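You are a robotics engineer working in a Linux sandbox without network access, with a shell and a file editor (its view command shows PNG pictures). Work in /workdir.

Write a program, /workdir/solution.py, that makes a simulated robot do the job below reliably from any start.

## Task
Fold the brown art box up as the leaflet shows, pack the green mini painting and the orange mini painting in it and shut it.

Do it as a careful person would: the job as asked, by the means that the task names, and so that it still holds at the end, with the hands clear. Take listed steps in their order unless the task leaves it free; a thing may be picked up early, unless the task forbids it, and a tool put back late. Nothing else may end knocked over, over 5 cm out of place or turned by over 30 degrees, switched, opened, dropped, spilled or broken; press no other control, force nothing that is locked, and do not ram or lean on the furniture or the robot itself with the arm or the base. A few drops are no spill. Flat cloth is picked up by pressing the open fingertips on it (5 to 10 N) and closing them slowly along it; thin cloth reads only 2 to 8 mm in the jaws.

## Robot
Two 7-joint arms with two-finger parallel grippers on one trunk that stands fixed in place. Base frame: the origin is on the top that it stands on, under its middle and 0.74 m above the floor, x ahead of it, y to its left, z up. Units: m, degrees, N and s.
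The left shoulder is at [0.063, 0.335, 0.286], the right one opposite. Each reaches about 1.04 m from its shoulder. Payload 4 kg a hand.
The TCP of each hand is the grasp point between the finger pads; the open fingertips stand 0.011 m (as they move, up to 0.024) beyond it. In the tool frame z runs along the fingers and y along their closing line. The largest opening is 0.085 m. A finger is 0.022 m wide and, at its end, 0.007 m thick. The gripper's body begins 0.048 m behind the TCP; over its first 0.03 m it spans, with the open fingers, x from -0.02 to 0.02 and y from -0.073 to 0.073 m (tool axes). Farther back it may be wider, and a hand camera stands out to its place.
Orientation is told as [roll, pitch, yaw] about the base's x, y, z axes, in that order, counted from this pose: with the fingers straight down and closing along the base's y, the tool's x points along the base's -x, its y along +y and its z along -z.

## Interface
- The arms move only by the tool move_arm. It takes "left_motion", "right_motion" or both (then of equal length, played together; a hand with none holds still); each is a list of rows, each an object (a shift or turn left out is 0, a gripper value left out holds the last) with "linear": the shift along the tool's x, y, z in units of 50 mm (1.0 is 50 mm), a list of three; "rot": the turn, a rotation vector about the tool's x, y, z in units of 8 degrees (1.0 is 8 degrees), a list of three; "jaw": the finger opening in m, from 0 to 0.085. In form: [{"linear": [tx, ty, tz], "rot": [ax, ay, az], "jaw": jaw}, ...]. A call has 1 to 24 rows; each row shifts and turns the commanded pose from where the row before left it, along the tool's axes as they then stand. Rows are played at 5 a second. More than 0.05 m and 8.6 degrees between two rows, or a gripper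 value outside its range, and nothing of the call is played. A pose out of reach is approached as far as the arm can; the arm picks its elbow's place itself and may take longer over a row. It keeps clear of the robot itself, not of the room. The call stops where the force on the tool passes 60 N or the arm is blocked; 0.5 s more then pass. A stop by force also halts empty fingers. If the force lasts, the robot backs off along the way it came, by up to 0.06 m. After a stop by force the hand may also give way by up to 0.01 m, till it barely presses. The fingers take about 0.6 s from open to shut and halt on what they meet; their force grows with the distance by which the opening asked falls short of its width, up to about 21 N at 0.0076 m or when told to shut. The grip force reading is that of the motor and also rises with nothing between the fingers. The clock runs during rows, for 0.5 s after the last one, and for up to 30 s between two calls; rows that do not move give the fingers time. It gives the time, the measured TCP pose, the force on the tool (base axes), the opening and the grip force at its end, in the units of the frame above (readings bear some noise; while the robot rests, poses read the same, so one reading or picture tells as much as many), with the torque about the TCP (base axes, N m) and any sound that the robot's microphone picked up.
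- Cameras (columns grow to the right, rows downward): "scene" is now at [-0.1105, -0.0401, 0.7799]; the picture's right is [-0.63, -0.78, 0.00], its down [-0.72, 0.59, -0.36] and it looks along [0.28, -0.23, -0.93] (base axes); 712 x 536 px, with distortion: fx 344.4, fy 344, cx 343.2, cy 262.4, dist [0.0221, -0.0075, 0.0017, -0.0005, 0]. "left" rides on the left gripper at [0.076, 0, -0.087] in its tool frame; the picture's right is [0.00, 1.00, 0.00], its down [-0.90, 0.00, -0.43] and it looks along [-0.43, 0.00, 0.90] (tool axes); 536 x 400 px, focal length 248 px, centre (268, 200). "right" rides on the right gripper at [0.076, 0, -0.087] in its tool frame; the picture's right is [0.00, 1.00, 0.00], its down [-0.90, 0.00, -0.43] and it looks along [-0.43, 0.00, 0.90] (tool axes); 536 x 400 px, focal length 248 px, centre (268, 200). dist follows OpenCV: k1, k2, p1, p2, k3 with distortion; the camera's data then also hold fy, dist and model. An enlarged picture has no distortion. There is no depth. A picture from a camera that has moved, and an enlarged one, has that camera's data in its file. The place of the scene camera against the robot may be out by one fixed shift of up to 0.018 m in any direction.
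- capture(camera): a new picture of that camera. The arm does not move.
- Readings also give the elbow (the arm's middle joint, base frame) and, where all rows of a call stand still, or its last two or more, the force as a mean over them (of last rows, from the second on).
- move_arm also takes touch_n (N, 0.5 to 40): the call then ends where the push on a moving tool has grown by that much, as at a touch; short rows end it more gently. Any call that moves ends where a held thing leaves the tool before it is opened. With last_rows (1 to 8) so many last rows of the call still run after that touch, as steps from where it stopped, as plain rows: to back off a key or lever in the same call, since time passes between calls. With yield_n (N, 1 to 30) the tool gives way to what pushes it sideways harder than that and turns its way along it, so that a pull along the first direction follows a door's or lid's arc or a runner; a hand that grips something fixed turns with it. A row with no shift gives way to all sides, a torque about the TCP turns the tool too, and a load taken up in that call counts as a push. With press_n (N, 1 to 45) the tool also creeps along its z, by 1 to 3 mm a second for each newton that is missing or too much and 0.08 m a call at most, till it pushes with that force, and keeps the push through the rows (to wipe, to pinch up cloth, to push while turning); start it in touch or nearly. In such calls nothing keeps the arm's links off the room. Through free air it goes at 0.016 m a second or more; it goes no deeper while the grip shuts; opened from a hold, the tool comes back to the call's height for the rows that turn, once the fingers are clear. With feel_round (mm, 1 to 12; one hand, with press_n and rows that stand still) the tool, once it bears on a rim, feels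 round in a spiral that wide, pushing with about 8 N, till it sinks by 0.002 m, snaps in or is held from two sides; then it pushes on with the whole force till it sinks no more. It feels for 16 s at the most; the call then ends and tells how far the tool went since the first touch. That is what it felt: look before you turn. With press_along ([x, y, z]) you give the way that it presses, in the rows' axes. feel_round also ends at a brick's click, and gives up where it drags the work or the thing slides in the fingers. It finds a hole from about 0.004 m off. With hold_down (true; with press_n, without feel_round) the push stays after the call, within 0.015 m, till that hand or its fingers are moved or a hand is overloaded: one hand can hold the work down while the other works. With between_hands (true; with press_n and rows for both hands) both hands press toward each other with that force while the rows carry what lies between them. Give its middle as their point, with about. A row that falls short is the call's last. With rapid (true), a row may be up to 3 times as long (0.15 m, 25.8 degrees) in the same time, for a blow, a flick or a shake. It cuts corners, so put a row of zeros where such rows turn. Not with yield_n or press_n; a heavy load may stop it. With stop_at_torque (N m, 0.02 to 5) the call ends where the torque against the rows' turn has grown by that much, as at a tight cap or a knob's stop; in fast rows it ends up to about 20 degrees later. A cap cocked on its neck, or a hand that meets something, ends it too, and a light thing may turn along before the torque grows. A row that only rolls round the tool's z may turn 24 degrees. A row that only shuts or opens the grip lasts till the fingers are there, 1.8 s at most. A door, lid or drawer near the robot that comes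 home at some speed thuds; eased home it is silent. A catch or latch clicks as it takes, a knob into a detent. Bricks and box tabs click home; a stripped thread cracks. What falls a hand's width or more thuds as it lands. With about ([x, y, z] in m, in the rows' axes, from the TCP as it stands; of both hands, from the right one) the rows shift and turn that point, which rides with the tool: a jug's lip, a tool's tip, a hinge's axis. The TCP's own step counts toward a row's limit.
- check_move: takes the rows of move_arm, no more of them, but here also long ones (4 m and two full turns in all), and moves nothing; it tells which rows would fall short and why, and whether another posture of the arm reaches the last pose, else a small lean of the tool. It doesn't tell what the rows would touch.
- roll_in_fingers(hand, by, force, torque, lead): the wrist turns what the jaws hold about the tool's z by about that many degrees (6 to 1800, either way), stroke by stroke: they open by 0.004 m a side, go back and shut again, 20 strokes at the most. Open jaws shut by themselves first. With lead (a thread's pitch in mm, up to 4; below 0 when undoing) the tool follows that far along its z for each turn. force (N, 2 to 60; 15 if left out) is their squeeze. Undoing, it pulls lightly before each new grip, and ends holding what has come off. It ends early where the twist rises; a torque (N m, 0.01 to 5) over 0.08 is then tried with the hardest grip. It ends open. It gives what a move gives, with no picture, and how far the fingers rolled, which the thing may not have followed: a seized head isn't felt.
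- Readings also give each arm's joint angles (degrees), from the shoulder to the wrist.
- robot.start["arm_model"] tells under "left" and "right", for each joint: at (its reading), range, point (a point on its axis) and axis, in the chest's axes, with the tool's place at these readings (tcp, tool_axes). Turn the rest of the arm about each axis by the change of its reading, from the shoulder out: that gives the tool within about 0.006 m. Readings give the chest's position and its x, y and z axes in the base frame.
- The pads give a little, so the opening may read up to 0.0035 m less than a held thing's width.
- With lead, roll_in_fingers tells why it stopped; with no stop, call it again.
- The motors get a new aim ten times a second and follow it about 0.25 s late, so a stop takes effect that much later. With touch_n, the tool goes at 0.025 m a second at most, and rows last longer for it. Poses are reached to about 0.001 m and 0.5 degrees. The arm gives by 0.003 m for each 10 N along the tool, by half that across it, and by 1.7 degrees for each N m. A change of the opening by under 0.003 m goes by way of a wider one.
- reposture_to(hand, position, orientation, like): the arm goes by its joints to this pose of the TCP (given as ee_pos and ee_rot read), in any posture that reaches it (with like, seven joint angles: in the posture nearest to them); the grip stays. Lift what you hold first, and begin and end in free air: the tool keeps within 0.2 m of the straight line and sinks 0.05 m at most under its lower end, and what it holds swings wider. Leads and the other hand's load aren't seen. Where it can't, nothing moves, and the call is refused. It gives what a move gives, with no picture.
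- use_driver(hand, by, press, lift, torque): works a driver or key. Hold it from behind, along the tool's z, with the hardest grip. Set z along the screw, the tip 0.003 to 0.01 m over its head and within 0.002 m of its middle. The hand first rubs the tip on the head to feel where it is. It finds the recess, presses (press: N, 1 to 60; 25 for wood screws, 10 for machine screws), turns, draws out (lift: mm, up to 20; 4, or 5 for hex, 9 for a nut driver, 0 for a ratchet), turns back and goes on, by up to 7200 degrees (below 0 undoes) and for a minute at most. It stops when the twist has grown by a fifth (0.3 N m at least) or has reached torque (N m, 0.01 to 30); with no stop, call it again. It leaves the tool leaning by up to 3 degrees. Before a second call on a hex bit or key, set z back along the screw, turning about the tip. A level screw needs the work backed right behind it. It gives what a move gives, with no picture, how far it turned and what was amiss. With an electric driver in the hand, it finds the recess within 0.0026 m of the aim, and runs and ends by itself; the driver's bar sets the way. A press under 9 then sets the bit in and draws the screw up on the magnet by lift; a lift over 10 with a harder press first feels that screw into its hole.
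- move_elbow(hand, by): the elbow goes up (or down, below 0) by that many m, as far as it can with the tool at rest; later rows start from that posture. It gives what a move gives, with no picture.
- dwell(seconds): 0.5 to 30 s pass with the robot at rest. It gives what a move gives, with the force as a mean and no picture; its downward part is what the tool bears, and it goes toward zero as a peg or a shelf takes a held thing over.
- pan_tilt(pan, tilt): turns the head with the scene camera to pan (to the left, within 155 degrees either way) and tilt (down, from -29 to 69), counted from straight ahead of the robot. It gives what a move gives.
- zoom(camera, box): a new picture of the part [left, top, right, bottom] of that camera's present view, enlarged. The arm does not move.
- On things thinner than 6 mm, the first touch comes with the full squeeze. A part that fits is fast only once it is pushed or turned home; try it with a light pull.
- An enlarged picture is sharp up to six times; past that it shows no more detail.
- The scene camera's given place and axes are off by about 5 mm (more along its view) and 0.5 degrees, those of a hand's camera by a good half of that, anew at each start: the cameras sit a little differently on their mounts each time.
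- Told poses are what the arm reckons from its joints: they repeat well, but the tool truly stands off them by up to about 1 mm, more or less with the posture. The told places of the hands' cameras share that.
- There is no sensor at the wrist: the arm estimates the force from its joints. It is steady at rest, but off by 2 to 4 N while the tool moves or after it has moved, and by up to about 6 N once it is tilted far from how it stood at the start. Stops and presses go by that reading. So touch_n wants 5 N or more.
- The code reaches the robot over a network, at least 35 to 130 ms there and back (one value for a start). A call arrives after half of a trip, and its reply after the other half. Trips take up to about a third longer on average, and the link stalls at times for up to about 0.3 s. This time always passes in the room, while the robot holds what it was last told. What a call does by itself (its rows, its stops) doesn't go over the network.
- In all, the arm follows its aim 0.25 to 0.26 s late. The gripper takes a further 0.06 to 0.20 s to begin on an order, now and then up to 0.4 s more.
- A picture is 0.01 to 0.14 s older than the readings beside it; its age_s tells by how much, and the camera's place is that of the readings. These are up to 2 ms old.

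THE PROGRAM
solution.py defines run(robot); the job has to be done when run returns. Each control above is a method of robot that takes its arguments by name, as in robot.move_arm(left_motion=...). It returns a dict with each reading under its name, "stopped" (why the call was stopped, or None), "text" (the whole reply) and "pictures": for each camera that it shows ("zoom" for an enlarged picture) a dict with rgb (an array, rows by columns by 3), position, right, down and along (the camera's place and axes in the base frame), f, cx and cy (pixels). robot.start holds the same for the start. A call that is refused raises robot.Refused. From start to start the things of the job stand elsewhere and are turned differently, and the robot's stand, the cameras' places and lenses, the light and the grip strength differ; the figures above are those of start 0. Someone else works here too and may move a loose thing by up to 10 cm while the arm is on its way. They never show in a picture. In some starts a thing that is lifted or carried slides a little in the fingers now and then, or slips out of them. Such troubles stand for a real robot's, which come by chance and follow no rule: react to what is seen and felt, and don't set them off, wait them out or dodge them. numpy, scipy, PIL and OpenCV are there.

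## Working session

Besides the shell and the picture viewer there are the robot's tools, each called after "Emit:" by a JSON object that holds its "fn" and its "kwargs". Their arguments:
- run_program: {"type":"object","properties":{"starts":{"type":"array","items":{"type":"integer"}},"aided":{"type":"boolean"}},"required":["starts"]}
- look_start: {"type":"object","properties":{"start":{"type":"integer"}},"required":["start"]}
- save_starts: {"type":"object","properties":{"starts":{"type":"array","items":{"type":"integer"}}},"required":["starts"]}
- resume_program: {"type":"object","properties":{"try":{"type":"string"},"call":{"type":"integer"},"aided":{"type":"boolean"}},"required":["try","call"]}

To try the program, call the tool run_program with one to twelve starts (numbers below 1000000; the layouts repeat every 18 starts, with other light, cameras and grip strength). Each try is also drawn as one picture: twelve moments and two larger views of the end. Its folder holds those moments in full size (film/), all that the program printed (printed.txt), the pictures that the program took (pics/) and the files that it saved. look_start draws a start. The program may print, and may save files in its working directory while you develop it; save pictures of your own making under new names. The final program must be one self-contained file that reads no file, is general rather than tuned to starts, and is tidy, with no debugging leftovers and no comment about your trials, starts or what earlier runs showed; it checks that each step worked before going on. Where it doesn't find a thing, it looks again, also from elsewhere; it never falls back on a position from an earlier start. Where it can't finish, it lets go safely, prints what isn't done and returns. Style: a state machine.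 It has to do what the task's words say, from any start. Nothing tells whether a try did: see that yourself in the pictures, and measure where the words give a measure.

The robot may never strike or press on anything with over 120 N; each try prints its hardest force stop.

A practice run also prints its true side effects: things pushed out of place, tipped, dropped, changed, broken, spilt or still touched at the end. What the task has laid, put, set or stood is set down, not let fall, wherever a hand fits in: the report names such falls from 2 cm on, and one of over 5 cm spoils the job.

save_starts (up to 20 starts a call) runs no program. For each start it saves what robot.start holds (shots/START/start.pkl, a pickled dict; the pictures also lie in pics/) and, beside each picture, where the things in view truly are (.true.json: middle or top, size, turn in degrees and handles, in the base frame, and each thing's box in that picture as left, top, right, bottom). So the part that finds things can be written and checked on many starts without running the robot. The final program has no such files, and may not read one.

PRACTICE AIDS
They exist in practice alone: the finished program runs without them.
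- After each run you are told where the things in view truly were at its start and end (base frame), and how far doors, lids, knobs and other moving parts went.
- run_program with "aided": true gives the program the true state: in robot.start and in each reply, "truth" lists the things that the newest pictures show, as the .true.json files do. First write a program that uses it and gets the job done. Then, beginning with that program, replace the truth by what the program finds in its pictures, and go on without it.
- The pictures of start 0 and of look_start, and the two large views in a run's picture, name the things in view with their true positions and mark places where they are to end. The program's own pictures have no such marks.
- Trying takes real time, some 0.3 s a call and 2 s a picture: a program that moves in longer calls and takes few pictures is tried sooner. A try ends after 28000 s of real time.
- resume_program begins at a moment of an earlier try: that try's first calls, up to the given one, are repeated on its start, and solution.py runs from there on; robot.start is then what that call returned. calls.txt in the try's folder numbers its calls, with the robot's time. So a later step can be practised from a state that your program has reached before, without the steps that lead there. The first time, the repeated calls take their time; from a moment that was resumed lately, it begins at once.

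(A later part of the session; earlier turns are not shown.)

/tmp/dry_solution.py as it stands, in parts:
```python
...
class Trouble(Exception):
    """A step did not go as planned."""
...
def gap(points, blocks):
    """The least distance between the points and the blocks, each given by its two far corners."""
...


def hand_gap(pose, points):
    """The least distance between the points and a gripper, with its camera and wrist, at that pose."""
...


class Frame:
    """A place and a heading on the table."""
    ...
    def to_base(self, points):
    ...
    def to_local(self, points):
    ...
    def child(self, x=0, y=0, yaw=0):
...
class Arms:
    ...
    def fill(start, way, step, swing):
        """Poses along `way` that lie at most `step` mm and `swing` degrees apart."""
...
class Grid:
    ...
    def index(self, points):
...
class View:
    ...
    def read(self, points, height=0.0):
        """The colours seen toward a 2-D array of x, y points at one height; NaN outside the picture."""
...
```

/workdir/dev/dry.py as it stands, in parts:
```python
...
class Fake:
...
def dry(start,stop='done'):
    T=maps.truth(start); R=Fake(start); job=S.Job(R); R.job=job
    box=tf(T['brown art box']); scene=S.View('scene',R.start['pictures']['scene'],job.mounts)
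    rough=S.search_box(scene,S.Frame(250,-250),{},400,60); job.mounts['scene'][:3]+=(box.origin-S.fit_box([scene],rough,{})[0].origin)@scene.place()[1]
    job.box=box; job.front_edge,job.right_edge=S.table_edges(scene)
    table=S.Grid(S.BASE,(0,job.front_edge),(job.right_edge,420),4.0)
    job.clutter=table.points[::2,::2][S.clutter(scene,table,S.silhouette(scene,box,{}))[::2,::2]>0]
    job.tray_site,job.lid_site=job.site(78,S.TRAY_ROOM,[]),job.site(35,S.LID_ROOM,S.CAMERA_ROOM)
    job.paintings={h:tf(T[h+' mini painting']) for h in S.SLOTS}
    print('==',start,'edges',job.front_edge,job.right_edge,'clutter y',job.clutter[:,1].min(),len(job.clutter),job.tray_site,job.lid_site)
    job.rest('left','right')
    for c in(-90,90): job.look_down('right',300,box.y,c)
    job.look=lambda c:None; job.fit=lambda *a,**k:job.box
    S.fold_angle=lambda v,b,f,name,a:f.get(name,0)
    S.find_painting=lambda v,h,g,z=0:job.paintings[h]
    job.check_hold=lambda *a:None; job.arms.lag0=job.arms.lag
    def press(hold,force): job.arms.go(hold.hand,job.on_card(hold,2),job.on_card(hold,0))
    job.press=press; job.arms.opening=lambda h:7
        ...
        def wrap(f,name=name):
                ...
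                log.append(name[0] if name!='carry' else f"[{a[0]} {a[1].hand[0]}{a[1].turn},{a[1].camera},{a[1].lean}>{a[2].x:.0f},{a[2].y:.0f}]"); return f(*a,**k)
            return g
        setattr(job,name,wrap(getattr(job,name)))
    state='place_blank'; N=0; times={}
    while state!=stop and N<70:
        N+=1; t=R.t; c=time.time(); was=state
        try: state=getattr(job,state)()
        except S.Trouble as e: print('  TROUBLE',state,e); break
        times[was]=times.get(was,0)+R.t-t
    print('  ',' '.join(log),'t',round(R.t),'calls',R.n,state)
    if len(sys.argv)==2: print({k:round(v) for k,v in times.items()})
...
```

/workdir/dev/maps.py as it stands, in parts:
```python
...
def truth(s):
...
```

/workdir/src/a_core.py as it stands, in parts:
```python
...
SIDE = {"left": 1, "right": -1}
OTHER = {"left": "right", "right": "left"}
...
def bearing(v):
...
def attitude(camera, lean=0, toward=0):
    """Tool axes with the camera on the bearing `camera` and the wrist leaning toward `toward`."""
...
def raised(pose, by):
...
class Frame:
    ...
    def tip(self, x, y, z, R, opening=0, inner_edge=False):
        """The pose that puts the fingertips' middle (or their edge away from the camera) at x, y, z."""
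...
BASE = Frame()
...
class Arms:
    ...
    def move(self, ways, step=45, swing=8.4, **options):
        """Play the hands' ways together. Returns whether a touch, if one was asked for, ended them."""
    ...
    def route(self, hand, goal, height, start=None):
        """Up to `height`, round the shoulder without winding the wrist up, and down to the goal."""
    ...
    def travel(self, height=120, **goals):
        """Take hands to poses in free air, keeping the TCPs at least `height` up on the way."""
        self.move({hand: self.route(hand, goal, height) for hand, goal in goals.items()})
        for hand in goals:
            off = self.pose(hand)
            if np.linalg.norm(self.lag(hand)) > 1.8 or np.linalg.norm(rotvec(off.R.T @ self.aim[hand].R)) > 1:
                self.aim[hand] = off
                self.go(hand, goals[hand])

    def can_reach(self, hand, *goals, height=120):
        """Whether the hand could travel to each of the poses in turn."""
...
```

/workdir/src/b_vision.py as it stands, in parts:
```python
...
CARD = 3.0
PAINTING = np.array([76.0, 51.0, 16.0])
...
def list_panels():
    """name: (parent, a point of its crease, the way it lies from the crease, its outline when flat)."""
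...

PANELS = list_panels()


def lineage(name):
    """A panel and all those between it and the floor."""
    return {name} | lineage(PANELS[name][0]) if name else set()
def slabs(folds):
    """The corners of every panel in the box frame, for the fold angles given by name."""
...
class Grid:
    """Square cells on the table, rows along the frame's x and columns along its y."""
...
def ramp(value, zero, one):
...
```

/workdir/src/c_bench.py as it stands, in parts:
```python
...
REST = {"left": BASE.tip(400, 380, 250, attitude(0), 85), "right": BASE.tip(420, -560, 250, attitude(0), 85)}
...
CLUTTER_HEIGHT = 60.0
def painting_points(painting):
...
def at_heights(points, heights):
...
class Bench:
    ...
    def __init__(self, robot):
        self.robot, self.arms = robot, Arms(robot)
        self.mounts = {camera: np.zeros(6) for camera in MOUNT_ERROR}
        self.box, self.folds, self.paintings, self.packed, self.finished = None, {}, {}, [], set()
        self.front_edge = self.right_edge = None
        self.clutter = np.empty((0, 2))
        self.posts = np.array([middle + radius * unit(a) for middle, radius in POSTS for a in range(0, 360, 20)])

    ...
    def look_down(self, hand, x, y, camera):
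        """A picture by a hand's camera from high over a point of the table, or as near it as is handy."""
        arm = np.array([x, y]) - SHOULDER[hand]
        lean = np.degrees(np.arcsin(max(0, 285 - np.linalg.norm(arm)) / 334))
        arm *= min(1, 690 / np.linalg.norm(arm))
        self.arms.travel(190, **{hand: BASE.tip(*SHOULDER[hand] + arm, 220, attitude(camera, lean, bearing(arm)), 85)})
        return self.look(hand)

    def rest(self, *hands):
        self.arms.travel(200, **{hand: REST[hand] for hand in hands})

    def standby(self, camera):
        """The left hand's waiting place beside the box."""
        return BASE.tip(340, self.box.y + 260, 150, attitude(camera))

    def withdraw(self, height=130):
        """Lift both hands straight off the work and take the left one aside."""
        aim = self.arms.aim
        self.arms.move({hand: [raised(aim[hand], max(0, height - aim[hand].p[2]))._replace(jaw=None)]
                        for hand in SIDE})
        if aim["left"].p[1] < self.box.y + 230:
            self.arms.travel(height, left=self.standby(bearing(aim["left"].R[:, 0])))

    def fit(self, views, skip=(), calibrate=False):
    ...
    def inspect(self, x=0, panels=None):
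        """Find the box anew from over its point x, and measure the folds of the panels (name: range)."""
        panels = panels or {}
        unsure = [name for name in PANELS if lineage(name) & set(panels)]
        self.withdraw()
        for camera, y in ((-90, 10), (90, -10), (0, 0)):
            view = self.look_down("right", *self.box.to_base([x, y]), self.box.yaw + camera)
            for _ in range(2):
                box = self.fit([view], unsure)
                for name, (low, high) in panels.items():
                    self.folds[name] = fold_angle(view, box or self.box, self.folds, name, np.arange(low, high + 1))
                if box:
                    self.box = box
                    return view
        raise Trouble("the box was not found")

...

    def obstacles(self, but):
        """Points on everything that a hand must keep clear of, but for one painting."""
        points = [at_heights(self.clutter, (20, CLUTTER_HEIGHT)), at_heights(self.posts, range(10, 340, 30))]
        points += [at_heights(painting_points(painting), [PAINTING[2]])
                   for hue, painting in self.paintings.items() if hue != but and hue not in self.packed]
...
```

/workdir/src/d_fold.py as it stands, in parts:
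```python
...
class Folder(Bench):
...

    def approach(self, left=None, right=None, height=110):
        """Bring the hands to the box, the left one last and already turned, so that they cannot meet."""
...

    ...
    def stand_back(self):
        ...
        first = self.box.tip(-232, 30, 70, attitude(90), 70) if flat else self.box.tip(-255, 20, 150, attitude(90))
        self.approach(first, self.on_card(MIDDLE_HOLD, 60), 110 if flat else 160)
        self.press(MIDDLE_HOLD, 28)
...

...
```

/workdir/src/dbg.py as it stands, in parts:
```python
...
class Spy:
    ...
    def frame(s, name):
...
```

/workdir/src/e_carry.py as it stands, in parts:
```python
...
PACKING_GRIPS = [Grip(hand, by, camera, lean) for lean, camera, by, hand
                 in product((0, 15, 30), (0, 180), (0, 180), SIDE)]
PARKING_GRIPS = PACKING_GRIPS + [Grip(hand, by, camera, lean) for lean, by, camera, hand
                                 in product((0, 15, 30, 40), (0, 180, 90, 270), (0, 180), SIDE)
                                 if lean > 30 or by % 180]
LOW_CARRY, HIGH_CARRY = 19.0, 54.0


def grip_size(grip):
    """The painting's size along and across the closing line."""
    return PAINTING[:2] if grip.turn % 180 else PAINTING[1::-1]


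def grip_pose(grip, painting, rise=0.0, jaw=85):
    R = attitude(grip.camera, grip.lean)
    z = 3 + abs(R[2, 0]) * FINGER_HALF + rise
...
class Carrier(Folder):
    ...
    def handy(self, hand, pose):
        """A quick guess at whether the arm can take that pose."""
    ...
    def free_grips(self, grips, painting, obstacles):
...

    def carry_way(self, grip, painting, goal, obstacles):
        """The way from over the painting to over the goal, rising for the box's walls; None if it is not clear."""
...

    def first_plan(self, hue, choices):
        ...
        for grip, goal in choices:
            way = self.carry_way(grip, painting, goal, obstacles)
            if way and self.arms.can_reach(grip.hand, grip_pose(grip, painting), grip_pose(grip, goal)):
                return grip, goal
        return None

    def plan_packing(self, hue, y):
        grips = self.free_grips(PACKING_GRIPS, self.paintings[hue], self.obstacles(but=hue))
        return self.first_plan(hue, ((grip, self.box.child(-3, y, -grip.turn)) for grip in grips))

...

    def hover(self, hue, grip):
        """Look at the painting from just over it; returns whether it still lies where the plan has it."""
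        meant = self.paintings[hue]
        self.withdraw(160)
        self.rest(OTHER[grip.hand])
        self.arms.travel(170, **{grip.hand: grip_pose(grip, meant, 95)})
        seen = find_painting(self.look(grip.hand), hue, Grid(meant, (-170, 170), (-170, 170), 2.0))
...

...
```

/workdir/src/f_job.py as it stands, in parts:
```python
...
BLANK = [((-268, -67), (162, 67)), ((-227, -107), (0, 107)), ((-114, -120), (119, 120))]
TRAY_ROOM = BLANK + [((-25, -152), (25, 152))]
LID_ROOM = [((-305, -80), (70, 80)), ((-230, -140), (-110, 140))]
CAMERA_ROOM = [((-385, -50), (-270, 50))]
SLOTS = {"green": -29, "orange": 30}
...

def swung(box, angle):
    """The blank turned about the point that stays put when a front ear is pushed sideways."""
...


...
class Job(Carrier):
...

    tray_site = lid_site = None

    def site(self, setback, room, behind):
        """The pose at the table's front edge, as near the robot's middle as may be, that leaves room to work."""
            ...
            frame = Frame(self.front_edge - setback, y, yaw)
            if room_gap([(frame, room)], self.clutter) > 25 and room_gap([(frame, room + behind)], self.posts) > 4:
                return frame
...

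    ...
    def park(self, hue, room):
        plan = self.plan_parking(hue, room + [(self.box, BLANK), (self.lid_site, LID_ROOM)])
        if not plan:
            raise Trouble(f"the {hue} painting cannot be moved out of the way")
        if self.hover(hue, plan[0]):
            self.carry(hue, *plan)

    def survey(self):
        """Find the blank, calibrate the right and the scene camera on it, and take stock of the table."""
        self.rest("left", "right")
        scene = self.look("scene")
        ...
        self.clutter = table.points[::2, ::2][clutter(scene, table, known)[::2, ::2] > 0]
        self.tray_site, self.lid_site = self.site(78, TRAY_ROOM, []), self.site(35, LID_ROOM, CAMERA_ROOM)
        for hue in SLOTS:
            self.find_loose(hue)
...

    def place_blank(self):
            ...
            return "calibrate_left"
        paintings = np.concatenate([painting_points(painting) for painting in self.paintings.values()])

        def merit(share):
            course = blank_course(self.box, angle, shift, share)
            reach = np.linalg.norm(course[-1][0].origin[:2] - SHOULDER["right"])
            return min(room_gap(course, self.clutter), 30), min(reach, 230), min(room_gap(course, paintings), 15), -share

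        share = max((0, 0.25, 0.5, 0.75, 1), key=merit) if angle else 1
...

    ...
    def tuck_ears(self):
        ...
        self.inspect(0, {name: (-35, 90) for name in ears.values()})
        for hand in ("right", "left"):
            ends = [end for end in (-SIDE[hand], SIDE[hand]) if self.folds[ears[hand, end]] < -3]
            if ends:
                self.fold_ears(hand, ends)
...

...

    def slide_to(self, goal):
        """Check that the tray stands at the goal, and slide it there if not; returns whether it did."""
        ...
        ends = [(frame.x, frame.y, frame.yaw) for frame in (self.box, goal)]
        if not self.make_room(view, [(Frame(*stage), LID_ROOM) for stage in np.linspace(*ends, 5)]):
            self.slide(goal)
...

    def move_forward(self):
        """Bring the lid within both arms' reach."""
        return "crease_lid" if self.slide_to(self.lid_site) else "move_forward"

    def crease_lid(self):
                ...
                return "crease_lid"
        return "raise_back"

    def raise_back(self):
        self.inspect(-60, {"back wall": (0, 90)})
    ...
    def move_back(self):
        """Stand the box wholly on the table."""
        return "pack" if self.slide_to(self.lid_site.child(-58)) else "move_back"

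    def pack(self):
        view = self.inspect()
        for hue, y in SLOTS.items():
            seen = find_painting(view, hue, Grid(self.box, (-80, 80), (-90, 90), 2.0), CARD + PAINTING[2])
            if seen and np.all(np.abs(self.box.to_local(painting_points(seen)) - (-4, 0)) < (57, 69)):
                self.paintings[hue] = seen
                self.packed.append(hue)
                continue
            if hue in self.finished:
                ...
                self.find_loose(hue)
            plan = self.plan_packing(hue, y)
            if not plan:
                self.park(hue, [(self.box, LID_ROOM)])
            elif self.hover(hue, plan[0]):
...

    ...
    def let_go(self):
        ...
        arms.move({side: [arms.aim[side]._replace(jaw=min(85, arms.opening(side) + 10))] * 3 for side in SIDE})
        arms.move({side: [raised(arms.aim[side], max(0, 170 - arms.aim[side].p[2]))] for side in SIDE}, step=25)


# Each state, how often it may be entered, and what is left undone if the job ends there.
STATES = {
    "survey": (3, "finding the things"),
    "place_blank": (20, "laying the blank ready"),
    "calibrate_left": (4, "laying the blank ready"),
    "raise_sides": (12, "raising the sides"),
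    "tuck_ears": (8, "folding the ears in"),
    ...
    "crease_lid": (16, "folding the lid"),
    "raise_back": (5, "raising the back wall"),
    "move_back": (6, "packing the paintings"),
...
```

```bash
cd /workdir; python3 - <<'E'
p='src/c_bench.py'; s=open(p).read()
s=s.replace('''    def rest(self, *hands):
        self.arms.travel(200, **{hand: REST[hand] for hand in hands})

    def standby(self, camera):
        """The left hand's waiting place beside the box."""
        return BASE.tip(340, self.box.y + 260, 150, attitude(camera))
''','''    def rest(self, *hands):
        self.arms.travel(200, **{hand: REST[hand] for hand in hands})

    def stand_by(self, poses):
        """Take hands to their waiting places beside the box, turned about as in the poses."""
        places = {"left": (340, self.box.y + 260), "right": (420, self.box.y - 200)}
        self.arms.travel(170, **{hand: BASE.tip(*places[hand], 150, attitude(bearing(pose.R[:, 0])))
                                 for hand, pose in poses.items()})
''')
s=s.replace('''        """Lift both hands straight off the work and take the left one aside."""
        aim = self.arms.aim
        self.arms.move({hand: [raised(aim[hand], max(0, height - aim[hand].p[2]))._replace(jaw=None)]
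                        for hand in SIDE})
        if aim["left"].p[1] < self.box.y + 230:
            self.arms.travel(height, left=self.standby(bearing(aim["left"].R[:, 0])))
''','''        """Get the left hand out of the right one's way."""
        if self.arms.aim["left"].p[1] < self.box.y + 250:
            self.stand_by(self.arms.aim)
''').replace("def withdraw(self, height=130):","def withdraw(self):")
open(p,'w').write(s)
p='src/a_core.py'; s=open(p).read()
s=s.replace('''        self.move({hand: self.route(hand, goal, height) for hand, goal in goals.items()})
        for hand in goals:
''','''        goals = {hand: goal for hand, goal in goals.items() if goal is not self.arrived.get(hand)}
        self.move({hand: self.route(hand, goal, height) for hand, goal in goals.items()})
        for hand in goals:
''') if 0 else s
open(p,'w').write(s)
p='src/d_fold.py'; s=open(p).read()
a=s.index("    def approach("); b=s.index("    def press(")
s=s[:a]+'''    def approach(self, left, right, height=100):
        """Bring the hands to the box one after the other and already turned, so that they cannot meet."""
        self.stand_by({"left": left, "right": right})
        self.arms.travel(height, left=left)
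        self.arms.travel(height, right=right)

'''+s[b:]
s=s.replace("110 if flat else 160","100 if flat else 170")
open(p,'w').write(s)
p='src/e_carry.py'; s=open(p).read()
s=s.replace('''            way = self.carry_way(grip, painting, goal, obstacles)
            if way and self.arms.can_reach(grip.hand, grip_pose(grip, painting), grip_pose(grip, goal)):
                return grip, goal
''','''            if self.carry_way(grip, painting, goal, obstacles):
                self.rest(OTHER[grip.hand])
                if self.arms.can_reach(grip.hand, grip_pose(grip, painting), grip_pose(grip, goal), height=170):
                    return grip, goal
''')
s=s.replace('''        self.withdraw(160)
        self.rest(OTHER[grip.hand])
''','')
open(p,'w').write(s)
E
(python3 dev/dry.py 0 1 2 3 4 5 6 7 8 > /tmp/d1.txt 2>&1 &  python3 dev/dry.py 9 10 11 12 13 14 15 16 17 > /tmp/d2.txt 2>&1; wait); cat /tmp/d1.txt /tmp/d2.txt | cut -c1-190
```

```text
== 0 edges 400.0 -506.0 clutter y 150.0 457 (322.0, -115.0) mm, 0.0 degrees (365.0, -120.0) mm, 0.0 degrees
  173 inspect>withdraw>stand_by:609 gap -1 arms 28 obst 20 l[340. 140. 174.] r[ 420. -320.  174.]
   [green r270,0,30>250,79] [orange l0,0,0>145,79] s d d d [green r180,180,15>304,-149] [orange l0,180,30>304,-90] t 626 calls 281 done
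== 1 edges 404.0 -410.0 clutter y 254.0 379 (326.0, -115.0) mm, 0.0 degrees (369.0, -120.0) mm, 0.0 degrees
  154 inspect>withdraw>stand_by:609 gap 0 arms 29 obst 23 l[340. 140. 174.] r[ 420. -320.  174.]
   s d d [green r180,0,15>310,-320] [green r180,0,15>308,-149] [orange l180,0,0>308,-90] t 577 calls 261 done
== 2 edges 410.0 -412.0 clutter y 252.0 383 (332.0, -115.0) mm, 0.0 degrees (375.0, -120.0) mm, 0.0 degrees
  147 inspect>withdraw>stand_by:609 gap -1 arms 26 obst 27 l[340. 140. 174.] r[ 420. -320.  174.]
   d s s d [green r0,0,15>314,-149] [orange l0,0,15>314,-90] t 569 calls 254 done
== 3 edges 406.0 -412.0 clutter y 252.0 386 (328.0, -115.0) mm, 0.0 degrees (371.0, -120.0) mm, 0.0 degrees
  142 inspect>withdraw>stand_by:609 gap -2 arms 25 obst 24 l[340. 140. 174.] r[ 420. -320.  174.]
   d s d [green r0,0,0>310,-149] [orange r0,0,0>310,-90] t 569 calls 251 done
== 4 edges 404.0 -606.0 clutter y 50.0 467 (326.0, -130.0) mm, 0.0 degrees (369.0, -120.0) mm, 0.0 degrees
  158 inspect>withdraw>stand_by:609 gap 0 arms 29 obst 23 l[340. 140. 174.] r[ 420. -320.  174.]
   [orange l180,0,0>130,69] s d d [green r0,0,15>308,-149] [orange r180,0,0>100,84] [orange r180,0,0>308,-90] t 622 calls 279 done
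== 5 edges 406.0 -460.0 clutter y 204.0 475 (328.0, -115.0) mm, 0.0 degrees (371.0, -120.0) mm, 0.0 degrees
  147 inspect>withdraw>stand_by:609 gap -2 arms 25 obst 24 l[340. 140. 174.] r[ 420. -320.  174.]
   d s d d [green l180,180,15>310,-149] [orange l0,0,15>310,-90] t 574 calls 256 done
== 6 edges 404.0 -410.0 clutter y 254.0 376 (326.0, -115.0) mm, 0.0 degrees (369.0, -120.0) mm, 0.0 degrees
  142 inspect>withdraw>stand_by:609 gap 0 arms 29 obst 23 l[340. 140. 174.] r[ 420. -320.  174.]
   d s d [green r180,0,15>308,-149] [orange r0,0,0>308,-90] t 559 calls 249 done
== 7 edges 398.0 -404.0 clutter y 252.0 386 (320.0, -115.0) mm, 0.0 degrees (363.0, -120.0) mm, 0.0 degrees
  142 inspect>withdraw>stand_by:609 gap -1 arms 28 obst 19 l[340. 140. 174.] r[ 420. -320.  174.]
   s d d [green r0,0,15>302,-149] [orange l0,0,0>302,-90] t 557 calls 249 done
== 8 edges 454.0 -658.0 clutter y -2.0 911 (376.0, -180.0) mm, 0.0 degrees (419.0, -160.0) mm, 0.0 degrees
   [orange r0,0,0>130,-13] s d d [orange l0,0,0>130,17] [green r0,0,0>358,-189] [orange l0,0,0>130,32] [orange l0,0,0>130,32] [orange l0,0,0>130,32] [orange l0,0,0>130,32] [orange l0,0,0>130
== 9 edges 462.0 -658.0 clutter y 6.0 903 (384.0, -175.0) mm, 0.0 degrees (427.0, -160.0) mm, 0.0 degrees
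   85 tuck_ears>fold_ears:795 gap 118 arms 160 obst 2 l[297. -29.  43.] r[ 392. -227.   29.]
   [orange r0,0,15>130,-13] s d d [orange l90,0,15>130,17] [green r0,0,0>366,-189] [orange r180,0,15>366,-130] t 610 calls 277 done
== 10 edges 404.0 -408.0 clutter y 256.0 377 (326.0, -115.0) mm, 0.0 degrees (369.0, -120.0) mm, 0.0 degrees
  137 inspect>withdraw>stand_by:609 gap 0 arms 29 obst 23 l[340. 140. 174.] r[ 420. -320.  174.]
   d d [green l180,0,0>308,-149] [orange r0,0,0>308,-90] t 552 calls 245 done
== 11 edges 406.0 -406.0 clutter y 250.0 388 (328.0, -115.0) mm, 0.0 degrees (371.0, -120.0) mm, 0.0 degrees
    5 place_blank>inspect>look_down:600 gap 99 arms 353 obst 135 | r e0 j4 117..118 j6 58..58 j7 -180..-156 l[400. 380. 261.] r[ 251. -106.  231.]
   20 place_blank>inspect>look_down:600 gap 99 arms 168 obst 135 | r e0 j4 112..118 j6 52..58 j7 -179..-3 l[340. 146. 174.] r[ 251. -106.  231.]
  164 inspect>withdraw>stand_by:609 gap -2 arms 25 obst 24 l[340. 140. 174.] r[ 420. -320.  174.]
   [green l90,0,15>310,89] d s s d [green l0,0,0>310,-149] [orange l0,0,0>310,-90] t 614 calls 273 done
== 12 edges 396.0 -404.0 clutter y 244.0 399 (318.0, -115.0) mm, 0.0 degrees (361.0, -120.0) mm, 0.0 degrees
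  143 inspect>withdraw>stand_by:609 gap -2 arms 27 obst 18 l[340. 140. 174.] r[ 420. -320.  174.]
   d s d [green r180,0,15>300,-149] [orange l180,0,30>300,-90] t 562 calls 250 done
== 13 edges 398.0 -408.0 clutter y 248.0 390 (320.0, -115.0) mm, 0.0 degrees (363.0, -120.0) mm, 0.0 degrees
  156 inspect>withdraw>stand_by:609 gap -1 arms 28 obst 19 l[340. 140. 174.] r[ 420. -320.  174.]
   d s d [orange l0,0,0>205,87] [green r180,0,30>302,-149] [orange l0,0,0>302,-90] t 589 calls 263 done
== 14 edges 462.0 -658.0 clutter y 6.0 901 (384.0, -175.0) mm, 0.0 degrees (427.0, -155.0) mm, 0.0 degrees
   [orange r0,0,15>130,-28] s d d [orange l0,0,15>130,2] [orange l0,0,15>130,32] [green r0,0,0>366,-184] [orange l0,0,0>130,32] [orange l0,0,0>130,32] [orange l0,0,0>130,32] [orange l0,0,0>1
== 15 edges 448.0 -750.0 clutter y -102.0 1069 (370.0, -260.0) mm, -12.0 degrees (413.0, -310.0) mm, -18.0 degrees
   90 tuck_ears>fold_ears:795 gap 118 arms 160 obst 0 l[ 308. -103.   43.] r[ 370. -313.   29.]
   91 tuck_ears>fold_ears:796 gap 32 arms 73 obst 0 l[ 335. -181.   47.] r[ 370. -313.   29.]
  214 raise_back>stand_back>lift_back:878 gap 68 arms 99 obst 65 | l e107 j4 -6..80 j6 51..136 j7 -144..-134 l[ 325. -250.  179.] r[ 424. -335.   29.]
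  215 raise_back>stand_back>lift_back:880 gap 77 arms 85 obst 106 | l e81 j4 -6..54 j6 86..134 j7 -141..-128 l[ 242. -223.  133.] r[ 424. -335.   29.]
   [orange r180,0,15>130,-75] s d d d [orange r180,0,0>130,-60] [green r0,0,0>346,-319] [orange r180,0,0>130,-60] [orange r180,0,0>130,-60] [orange r180,0,0>130,-60] [orange r180,0,0>130,-60
== 16 edges 402.0 -408.0 clutter y 248.0 385 (324.0, -115.0) mm, 0.0 degrees (367.0, -120.0) mm, 0.0 degrees
  137 inspect>withdraw>stand_by:609 gap -0 arms 29 obst 21 l[340. 140. 174.] r[ 420. -320.  174.]
   d d [green r90,0,30>175,-333] [green r180,0,30>306,-149] [orange l0,0,0>306,-90] t 567 calls 256 done
== 17 edges 404.0 -406.0 clutter y 258.0 383 (326.0, -115.0) mm, 0.0 degrees (369.0, -120.0) mm, 0.0 degrees
  142 inspect>withdraw>stand_by:609 gap 0 arms 29 obst 23 l[340. 140. 174.] r[ 420. -320.  174.]
   s d d [green r0,0,30>308,-149] [orange l0,0,0>308,-90] t 557 calls 249 done
```

```bash
cd /workdir; python3 - <<'E'
p='src/b_vision.py'; s=open(p).read()
s=s.replace('''PANELS = list_panels()
''','''PANELS = list_panels()
# The folds of the box once it stands ready to be packed.
OPEN_BOX = {"front wall": 89, "wall top": 83, "inner wall": 96, "back wall": 44, "lid": 3, "flap": 58,
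            **{f"{hand} {name}": 89 for hand in SIDE for name in ("side", "front ear", "back ear", "wing")}}
''')
open(p,'w').write(s)

p='src/c_bench.py'; s=open(p).read()
s=s.replace("self.box.yaw + camera)","camera)")
s=s.replace('''            self.stand_by(self.arms.aim)
''','''            for hand in ("right", "left"):
                self.stand_by({hand: self.arms.aim[hand]})
''')
s=s.replace('''    def rest(self, *hands):
        self.arms.travel(200, **{hand: REST[hand] for hand in hands})
''','''    def rest(self, *hands):
        self.arms.travel(200, **{hand: REST[hand] for hand in hands or SIDE
                                 if np.linalg.norm(self.arms.aim[hand].p - REST[hand].p) > 5})
''')
a=s.index("    def obstacles(")
s=s[:a]+'''    def obstacles(self, but, box, folds):
        """Points on everything that a hand must keep clear of, but for one painting."""
        points = [at_heights(self.clutter, (20, CLUTTER_HEIGHT)), at_heights(self.posts, range(10, 340, 30))]
        points += [at_heights(painting_points(painting), [PAINTING[2]]) for hue, painting in self.paintings.items()
                   if hue != but and np.linalg.norm(painting.origin - box.origin) > 70]
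        for corners in slabs(folds).values():
            if corners[:, 2].max() > 3 * CARD:
                face = corners[len(corners) // 2:]
                points += [box.to_base(np.linspace(a, b, 9)) for a, b in zip(face, np.roll(face, 1, 0))]
        return np.concatenate(points)


'''
s=s.replace("self.box, self.folds, self.paintings, self.packed, self.finished = None, {}, {}, [], set()","self.box, self.folds, self.paintings, self.finished = None, {}, {}, set()")
s=s.replace("        self.front_edge = self.right_edge = None\n","        self.front_edge = self.right_edge = None\n        self.sites = {}\n")
open(p,'w').write(s)

p='src/e_carry.py'; s=open(p).read()
a=s.index("    def carry_way("); b=s.index("    def hover(")
s=s[:a]+'''    def carry_way(self, grip, painting, goal, obstacles, tray):
        """The way from over the painting to over the goal, rising for the tray's walls; None if it is not clear."""
        start, end = (grip_pose(grip, frame, LOW_CARRY, 0) for frame in (painting, goal))
        held, half = grip_pose(grip, Frame(yaw=-grip.turn)), grip_size(grip)[::-1] / 2
        way = []
        for pose in [start] + self.arms.fill(start, self.arms.route(grip.hand, end, 0, start), 20, 8):
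            if tray:
                pose = raised(pose, (HIGH_CARRY - LOW_CARRY) * ramp(gap(tray.to_local(pose.p[None, :2]), TRAY), 100, 65))
            near = obstacles[np.abs(obstacles - pose.p).max(1) < 260]
            if (not self.handy(grip.hand, pose) or hand_gap(pose._replace(jaw=2 * half[1]), near) < 4
                    or gap((near - pose.p) @ pose.R @ held.R.T + held.p, [((*-half, 0), (*half, PAINTING[2]))]) < 2):
                return None
            way.append(pose)
        return way

    def can_carry(self, grip, painting, goal, obstacles, tray):
        return (self.carry_way(grip, painting, goal, obstacles, tray)
                and self.arms.can_reach(grip.hand, grip_pose(grip, painting), grip_pose(grip, goal), height=170))

    def plan_packing(self, hue, painting, box):
        """A grip that takes a painting from there into the open box, and its place in it; or None."""
        obstacles = self.obstacles(hue, box, OPEN_BOX)
        for grip in self.free_grips(PACKING_GRIPS, painting, obstacles):
            slot = box.child(-3, SLOTS[hue], -grip.turn)
            if self.can_carry(grip, painting, slot, obstacles, box):
                return grip, slot
        return None

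    def plan_parking(self, hue, room):
        """A grip and the nearest free spot outside the room from which the painting can later be packed."""
        painting, obstacles = self.paintings[hue], self.obstacles(hue, self.box, self.folds)
        grips = list(self.free_grips(PARKING_GRIPS, painting, obstacles))
        cells = Grid(BASE, (110, self.front_edge - 55), (self.right_edge + 48, 350), 20).points.reshape(-1, 2)
        cells = [cell for cell in cells if room_gap(room, cell[None]) > 40
                 and np.linalg.norm(obstacles[:, :2] - cell, axis=1).min() > 60]
        spots = sorted(product(cells, (0, -45, 45, -90, 90)),
                       key=lambda spot: np.linalg.norm(spot[0] - painting.origin[:2]) + 0.3 * abs(spot[1]))
        for cell, by in spots:
            spot = Frame(*cell, painting.yaw + by)
            if room_gap(room, painting_points(spot)) > 20 and self.plan_packing(hue, spot, self.sites["pack"]):
                for grip in self.free_grips(grips, spot, obstacles):
                    if self.can_carry(grip, painting, spot, obstacles, self.tray()):
                        return grip, spot
        raise Trouble(f"the {hue} painting cannot be moved out of the way")

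    def tray(self):
        """The box's pose if its walls stand."""
        return self.box if self.folds.get("left side", 0) > 20 else None

'''+s[b:]
s=s.replace("self.obstacles(but=hue))\n        if not way","self.obstacles(hue, self.box, self.folds), self.tray())\n        if not way")
s=s.replace("LOW_CARRY, HIGH_CARRY = 19.0, 54.0\n","""LOW_CARRY, HIGH_CARRY = 19.0, 54.0
TRAY = [((-68, -78), (68, 78))]
SLOTS = {"green": -29, "orange": 30}
AGAINST_WALL = -38


def room_gap(room, points):
    \"\"\"The least distance of points from a room, which is a list of (frame, rectangles).\"\"\"
    return min(gap(frame.to_local(points), blocks) for frame, blocks in room)
""")
open(p,'w').write(s)

p='src/f_job.py'; s=open(p).read()
a=s.index("CAMERA_ROOM ="); b=s.index("def swung(")
s=s[:a]+'''BACK_ROOM = [((-270, -80), (70, 80))]
# For each stage: how far the box stands back from the table's edge, and the room that it needs
# clear of other things and of the robot's own posts.
STAGES = {
    "tray": (78, BLANK + [((-115, -165), (115, 165))], TRAY),
    "lid": (35, LID_ROOM, LID_ROOM + [((-385, -50), (-270, 50))]),
    "back": (35, BACK_ROOM, BACK_ROOM + [((-385, -45), (-270, 45))]),
}


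'''+s[b:]
s=s.replace("    tray_site = lid_site = None\n\n","")
s=s.replace("def site(self, setback, room, behind):","def site(self, setback, room, high_room):").replace("room + behind)]","high_room)]")
s=s.replace('''        plan = self.plan_parking(hue, room + [(self.box, BLANK), (self.lid_site, LID_ROOM)])
        if not plan:
            raise Trouble(f"the {hue} painting cannot be moved out of the way")
''','''        self.rest()
        later = [(self.sites["lid"], LID_ROOM), (self.sites["back"], BACK_ROOM), (self.sites["pack"], BACK_ROOM)]
        plan = self.plan_parking(hue, room + later + [(self.box, BACK_ROOM if self.tray() else BLANK)])
''')
s=s.replace('''self.rest("left", "right")''','self.rest()')
s=s.replace('''        self.tray_site, self.lid_site = self.site(78, TRAY_ROOM, []), self.site(35, LID_ROOM, CAMERA_ROOM)
''','''        self.sites = {stage: self.site(*needs) for stage, needs in STAGES.items()}
        self.sites["pack"] = self.sites["back"].child(-58)
''')
s=s.replace('self.tray_site','self.sites["tray"]')
s=s.replace('''"crease_lid" if self.slide_to(self.lid_site) else''','''"crease_lid" if self.slide_to(self.sites["lid"], LID_ROOM) else''')
s=s.replace('''self.slide_to(self.lid_site.child(-58))''','''self.slide_to(self.sites["pack"], BACK_ROOM)''')
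s=s.replace("def slide_to(self, goal):","def slide_to(self, goal, room):").replace("(Frame(*stage), LID_ROOM)","(Frame(*stage), room)")
s=s.replace('''        return "raise_back"

    def raise_back(self):''','''        return "move_inward"

    def move_inward(self):
        """Bring the box, now narrower, within the left arm's reach."""
        return "raise_back" if self.slide_to(self.sites["back"], BACK_ROOM) else "move_inward"

    def raise_back(self):''')
s=s.replace('''    "raise_back": (5''','''    "move_inward": (6, "raising the back wall"),
    "raise_back": (5''')
s=s.replace("        for hue, y in SLOTS.items():\n            seen","        for hue, y in SLOTS.items():\n            seen").replace("                self.packed.append(hue)\n","")
s=s.replace('''            plan = self.plan_packing(hue, y)
            if not plan:
                self.park(hue, [(self.box, LID_ROOM)])''','''            self.rest()
            plan = self.plan_packing(hue, self.paintings[hue], self.box)
            if not plan:
                self.park(hue, [])''')
open(p,'w').write(s)
p='dev/dry.py'; s=open(p).read()
s=s.replace("job.tray_site,job.lid_site=job.site(78,S.TRAY_ROOM,[]),job.site(35,S.LID_ROOM,S.CAMERA_ROOM)","job.sites={k:job.site(*v) for k,v in S.STAGES.items()}; job.sites['pack']=job.sites['back'].child(-58)")
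s=s.replace("len(job.clutter),job.tray_site,job.lid_site)","[f'{f.x:.0f},{f.y:.0f},{f.yaw:.0f}' for f in job.sites.values()])")
s=s.replace("        times[was]=","        if time.time()-c>9: print('  slow',was,round(time.time()-c))\n        times[was]=")
open(p,'w').write(s)
E
(python3 dev/dry.py 0 1 2 3 4 5 6 7 8 > /tmp/d1.txt 2>&1 &  python3 dev/dry.py 9 10 11 12 13 14 15 16 17 > /tmp/d2.txt 2>&1; wait); cat /tmp/d1.txt /tmp/d2.txt | cut -c1-190
```

```text
== 0 edges 400.0 -506.0 clutter y 150.0 ['322,-115,0', '365,-120,0', '365,-115,0', '307,-115,0']
   30 place_blank>swing:746 gap -14 arms -28 obst 88 l[116.  58.  84.] r[ 254. -101.   50.]
   31 place_blank>swing:747 gap -14 arms -28 obst 146 l[116.  58.  84.] r[ 256. -106.   25.]
   32 place_blank>swing:748 gap -4 arms -18 obst 152 l[116.  58.  84.] r[ 331. -209.   25.]
   [green r0,0,15>230,82] [orange l270,0,30>110,62] s d d d [orange r0,0,15>110,82] [green l0,0,15>304,-144] [orange r0,0,0>304,-85] t 686 calls 308 done
== 1 edges 404.0 -410.0 clutter y 254.0 ['326,-115,0', '369,-120,0', '369,-115,0', '311,-115,0']
   s d d [green r180,0,0>330,-322] [green r180,0,0>308,-144] [orange l180,0,0>308,-85] t 607 calls 275 done
== 2 edges 410.0 -412.0 clutter y 252.0 ['332,-115,0', '375,-120,0', '375,-115,0', '317,-115,0']
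   d s s d [green r0,0,15>314,-144] [orange l0,0,15>314,-85] t 600 calls 268 done
== 3 edges 406.0 -412.0 clutter y 252.0 ['328,-115,0', '371,-120,0', '371,-115,0', '313,-115,0']
   d s d [green r0,0,0>310,-144] [orange r0,0,0>310,-85] t 595 calls 263 done
== 4 edges 404.0 -606.0 clutter y 50.0 ['326,-145,0', '369,-120,0', '369,-115,0', '311,-115,0']
   [orange r180,0,15>110,62] s d d [green r0,0,15>308,-144] [orange r180,0,15>308,-85] t 631 calls 278 done
== 5 edges 406.0 -460.0 clutter y 204.0 ['328,-115,0', '371,-120,0', '371,-115,0', '313,-115,0']
   d s d d [green l180,180,15>310,-144] [orange l0,0,15>310,-85] t 607 calls 271 done
== 6 edges 404.0 -410.0 clutter y 254.0 ['326,-115,0', '369,-120,0', '369,-115,0', '311,-115,0']
   d s d [green r180,0,15>308,-144] [orange r0,0,0>308,-85] t 591 calls 262 done
== 7 edges 398.0 -404.0 clutter y 252.0 ['320,-115,0', '363,-120,0', '363,-115,0', '305,-115,0']
   s d d [green r0,0,15>302,-144] [orange l0,0,0>302,-85] t 588 calls 263 done
== 8 edges 454.0 -658.0 clutter y -2.0 ['376,-195,0', '419,-160,0', '419,-115,0', '361,-115,0']
   [orange r0,0,0>250,-610] s d d [green r0,0,0>358,-144] [orange r0,0,0>358,-85] t 638 calls 288 done
== 9 edges 462.0 -658.0 clutter y 6.0 ['384,-185,0', '427,-160,0', '427,-115,0', '369,-115,0']
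  slow place_blank 11
   [orange r0,0,30>110,-470] s d d [green r0,0,0>366,-144] [orange r0,0,30>366,-85] t 629 calls 287 done
== 10 edges 404.0 -408.0 clutter y 256.0 ['326,-115,0', '369,-120,0', '369,-115,0', '311,-115,0']
   d d [green l180,0,0>308,-144] [orange r0,0,0>308,-85] t 585 calls 260 done
== 11 edges 406.0 -406.0 clutter y 250.0 ['328,-115,0', '371,-120,0', '371,-115,0', '313,-115,0']
   [green l90,0,15>350,102] d s s d [green l0,0,0>310,-144] [orange l0,0,0>310,-85] t 640 calls 288 done
== 12 edges 396.0 -404.0 clutter y 244.0 ['318,-115,0', '361,-120,0', '361,-115,0', '303,-115,0']
   d s d [green r180,0,15>300,-144] [orange l180,0,30>300,-85] t 591 calls 263 done
== 13 edges 398.0 -408.0 clutter y 248.0 ['320,-115,0', '363,-120,0', '363,-115,0', '305,-115,0']
   d s d [orange l0,0,0>210,80] [green r180,0,30>302,-144] [orange l0,0,0>302,-85] t 626 calls 279 done
== 14 edges 462.0 -658.0 clutter y 6.0 ['384,-185,0', '427,-155,0', '427,-115,0', '369,-115,0']
  slow place_blank 10
   [orange r0,0,0>290,-610] s d d [green r0,0,0>366,-144] [orange r0,0,0>366,-85] t 626 calls 287 done
== 15 edges 448.0 -750.0 clutter y -102.0 ['370,-295,0', '413,-310,-18', '413,-210,0', '355,-210,0']
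  slow place_blank 11
   34 calibrate_left>look_down:604 gap 98 arms 119 obst 178 | l e0 j4 1..105 j6 66..110 j7 16..26 l[ 363. -290.  231.] r[ 420. -560.  261.]
   35 calibrate_left>look_down:604 gap 100 arms 119 obst 178 | l e0 j4 1..1 j6 110..110 j7 -154..18 l[ 363. -290.  231.] r[ 420. -560.  261.]
   [orange r180,0,15>230,-702] s d d [green r0,0,0>352,-239] [orange r0,0,0>352,-180] t 632 calls 285 done
== 16 edges 402.0 -408.0 clutter y 248.0 ['324,-115,0', '367,-120,0', '367,-115,0', '309,-115,0']
   d d [green r90,0,30>190,-340] [green l180,0,15>306,-144] [orange l0,0,0>306,-85] t 606 calls 273 done
== 17 edges 404.0 -406.0 clutter y 258.0 ['326,-115,0', '369,-120,0', '369,-115,0', '311,-115,0']
   s d d [green r0,0,30>308,-144] [orange l0,0,0>308,-85] t 586 calls 263 done
```

```bash
cd /workdir; python3 - <<'E'
p='src/c_bench.py'; s=open(p).read()
s=s.replace("min(1, 690 /","min(1, 650 /")
open(p,'w').write(s)
p='src/f_job.py'; s=open(p).read()
s=s.replace('''            self.carry(hue, *plan)

''','''            self.carry(hue, *plan)
        self.rest("left")

''')
s=s.replace('''        paintings = np.concatenate([painting_points(painting) for painting in self.paintings.values()])

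''','''
''')
s=s.replace('''            return min(room_gap(course, self.clutter), 30), min(reach, 230), min(room_gap(course, paintings), 15), -share
''','''            spared = sum(room_gap(course, painting_points(painting)) > 8 for painting in self.paintings.values())
            return min(room_gap(course, self.clutter), 30), min(reach, 230), spared, -share
''')
s=s.replace("[(Frame(*stage), room) for stage in np.linspace(*ends, 5)]):","[(Frame(*stage), BLANK[:2]) for stage in np.linspace(*ends, 5)] + [(goal, room)]):")
s=s.replace('''for side in SIDE}, step=25)
''','''for side in SIDE}, step=25)
        self.rest("right")
        self.rest("left")
''')
s=s.replace('''later = [(self.sites["lid"], LID_ROOM), ''','''later = [(self.sites["tray"], BLANK), (self.sites["lid"], LID_ROOM), ''')
open(p,'w').write(s)
p='src/e_carry.py'; s=open(p).read()
s=s.replace("key=lambda spot: np.linalg.norm(spot[0] - painting.origin[:2]) + 0.3 * abs(spot[1]))","key=lambda spot: np.linalg.norm(spot[0] - painting.origin[:2]) + 0.3 * abs(spot[1])\n                       + 1.5 * max(0, 220 - spot[0][0]))")
open(p,'w').write(s)
E
cat > src/z_dbg.py <<'E'


# ================================================================ DEV ONLY
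import json as _json, pickle as _pickle, base64 as _b64, traceback as _tb, time as _time
np.set_printoptions(precision=1, suppress=True, linewidth=200)
STOP = None; RESUME = None; HOOK = None
def LOG(*a):
    with open('log.txt', 'a') as f: print(*a, file=f)
class Spy:
    def __init__(s, robot):
        s.r = robot; s.start = robot.start; s.Refused = robot.Refused; s.truth = {}; s.now = {}; s.n = 0; s.calls = 0; s.t = 0; s.job = None
        s.note(robot.start)
    def where(s):
        return '>'.join(f"{f.name}:{f.lineno}" for f in _tb.extract_stack()[:-2] if f.name not in ('move', 'go', 'call', 'note', 'run', '_run', 'state', '<module>', 'take') and 'solution' in f.filename)
    def note(s, r):
        s.t = r.get('time_s', s.t)
        if r.get('pictures') and r.get('truth') is not None:
            s.now = {t['name'].replace('brown art box ', ''): t for t in r['truth']}; s.truth.update(s.now)
        if r.get('heard'): LOG('   heard', r['heard'], s.where())
        if r.get('stopped'): LOG('   stopped', r['stopped'][:90], s.where())
        if 'out of reach' in r['text']: LOG('   >>', [l[:200] for l in r['text'].split('\n') if 'reach' in l], s.where())
        return r
    def angles(s):
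        b = s.now.get('brown art box'); sw = {'l': 'r', 'r': 'l'}
        name = lambda k: ''.join(sw.get(w[0], w[0]) if w in ('left', 'right') else w[0] for w in k.split())
        o = ' '.join(f"{name(k)}={v['now']:.0f}" for k, v in sorted(s.now.items()) if 'now' in v and abs(v['now']) > 0.5)
        o += f" box {b['centre'][0]*1000:.0f},{b['centre'][1]*1000:.0f},{b['yaw']-90:.0f} t{b['tilt']}" if b else ''
        for h in ('green', 'orange'):
            t = s.now.get(h + ' mini painting')
            if t: o += f" {h[0]}({t['centre'][0]*1000:.0f},{t['centre'][1]*1000:.0f},{t['centre'][2]*1000:.0f},{wrap(t['yaw']-90,180):.0f},t{t['tilt']})"
        return o
    def __getattr__(s, k):
        f = getattr(s.r, k)
        def call(**kw):
            r = s.note(f(**kw)); s.calls += 1
            if k in ('move_arm', 'dwell') and s.job:
                with open('moves.txt', 'a') as o:
                    print(s.calls, round(s.t), s.where(), *[f"| {h[0]} {np.array(r[h+'_ee_pos'])*1000} F{np.array(r[h+'_wrist_force'])} w{r[h+'_grip_width']*1000:.1f}" for h in SIDE], file=o)
            if k in ('capture', 'zoom'):
                s.n += 1; (c, p), = r['pictures'].items()
                _json.dump({'where': s.where(), 'call': s.calls, 'cam': c, 'position': [float(v) for v in p['position']], 'truth': r.get('truth'), 't': s.t}, open(f'note_{s.n:03d}.json', 'w'))
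            return r
        return call
class _Stop(BaseException): pass
_run, _Job = run, Job
def run(robot):
    global Job
    spy = Spy(robot); first = [None]
    class Job(_Job):
        def __init__(j, r):
            _Job.__init__(j, r); spy.job = j
            if RESUME:
                d = _pickle.loads(_b64.b64decode(RESUME)); first[0] = d.pop('state'); a = d.pop('arms')
                fr = lambda v: Frame(*v); j.__dict__.update(d); j.box = j.box and fr(j.box)
                j.paintings = {k: fr(v) for k, v in j.paintings.items()}; j.sites = {k: fr(v) for k, v in j.sites.items()}
                j.arms.bias, j.arms.sounds = a; j.arms.aim = {h: j.arms.pose(h) for h in SIDE}
        def inspect(j, *a, **k):
            v = _Job.inspect(j, *a, **k); P = (a[1] if len(a) > 1 else None) or {}
            LOG(f"   saw {j.box.x:.1f},{j.box.y:.1f},{j.box.yaw:.1f}", *[f"{n}={j.folds[n]:.0f}" for n in P], '| true', spy.angles()); return v
        def carry(j, hue, grip, goal, **k):
            LOG('   carry', hue, grip, j.paintings[hue], '->', goal, '| true', spy.angles()); return _Job.carry(j, hue, grip, goal, **k)
        def drag(j, d): LOG('   drag', d); _Job.drag(j, d)
        def swing(j, d): LOG('   swing', round(d, 1)); _Job.swing(j, d)
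    def wrapped(name):
        def state(j):
            if first[0]:
                n, first[0] = first[0], None
                if HOOK: HOOK(j, spy)
                return n
            tup = lambda f: f and (f.x, f.y, f.yaw)
            d = {k: v for k, v in j.__dict__.items() if k not in ('robot', 'arms')}
            d.update(state=name, box=tup(j.box), paintings={k: tup(v) for k, v in j.paintings.items()}, sites={k: tup(v) for k, v in j.sites.items()}, arms=(j.arms.bias, j.arms.sounds))
            _pickle.dump(d, open(f'state_{spy.calls:04d}.pkl', 'wb'))
            LOG(f'{name} call {spy.calls} t {spy.t:.0f}')
            if name == STOP: raise _Stop
            try: nxt = getattr(_Job, name)(j)
            except Exception as e: LOG('   TROUBLE', repr(e)); raise
            if name == 'survey': LOG('   edges', j.front_edge, j.right_edge, {k: v for k, v in j.sites.items()}, j.paintings, j.mounts)
            if name == 'calibrate_left': LOG('   bias', j.arms.bias['left'], j.mounts['left'])
            return nxt
        return state
    for name in STATES: setattr(Job, name, wrapped(name))
    try: _run(spy)
    except _Stop: print('stopped at', STOP)
    LOG('end t', round(spy.t))
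E
rm src/dbg.py; cat > dev/mk.sh <<'E'
#!/bin/bash
# usage: dev/mk.sh [STOP] [state pickle]  : build the debug version
cd /workdir; cat src/[a-f]_*.py src/z_dbg.py > solution.py
[ -n "$1" ] && [ "$1" != - ] && echo "STOP='$1'" >> solution.py
[ -n "$2" ] && echo "RESUME='$(base64 -w0 $2)'" >> solution.py
python3 -m py_compile solution.py
E
chmod +x dev/mk.sh; python3 dev/dry.py 0 15 2>&1 | cut -c1-200; dev/mk.sh raise_sides
```

```text
== 0 edges 400.0 -506.0 clutter y 150.0 ['322,-115,0', '365,-120,0', '365,-115,0', '307,-115,0']
   [green r0,0,15>230,82] [orange l0,0,0>350,102] s d d d [green l0,0,15>304,-144] [orange l0,0,0>304,-85] t 656 calls 296 done
== 15 edges 448.0 -750.0 clutter y -102.0 ['370,-295,0', '413,-310,-18', '413,-210,0', '355,-210,0']
   [orange r180,0,15>230,-702] s d d [green r0,0,0>352,-239] [orange r0,0,0>352,-180] t 632 calls 285 done
```

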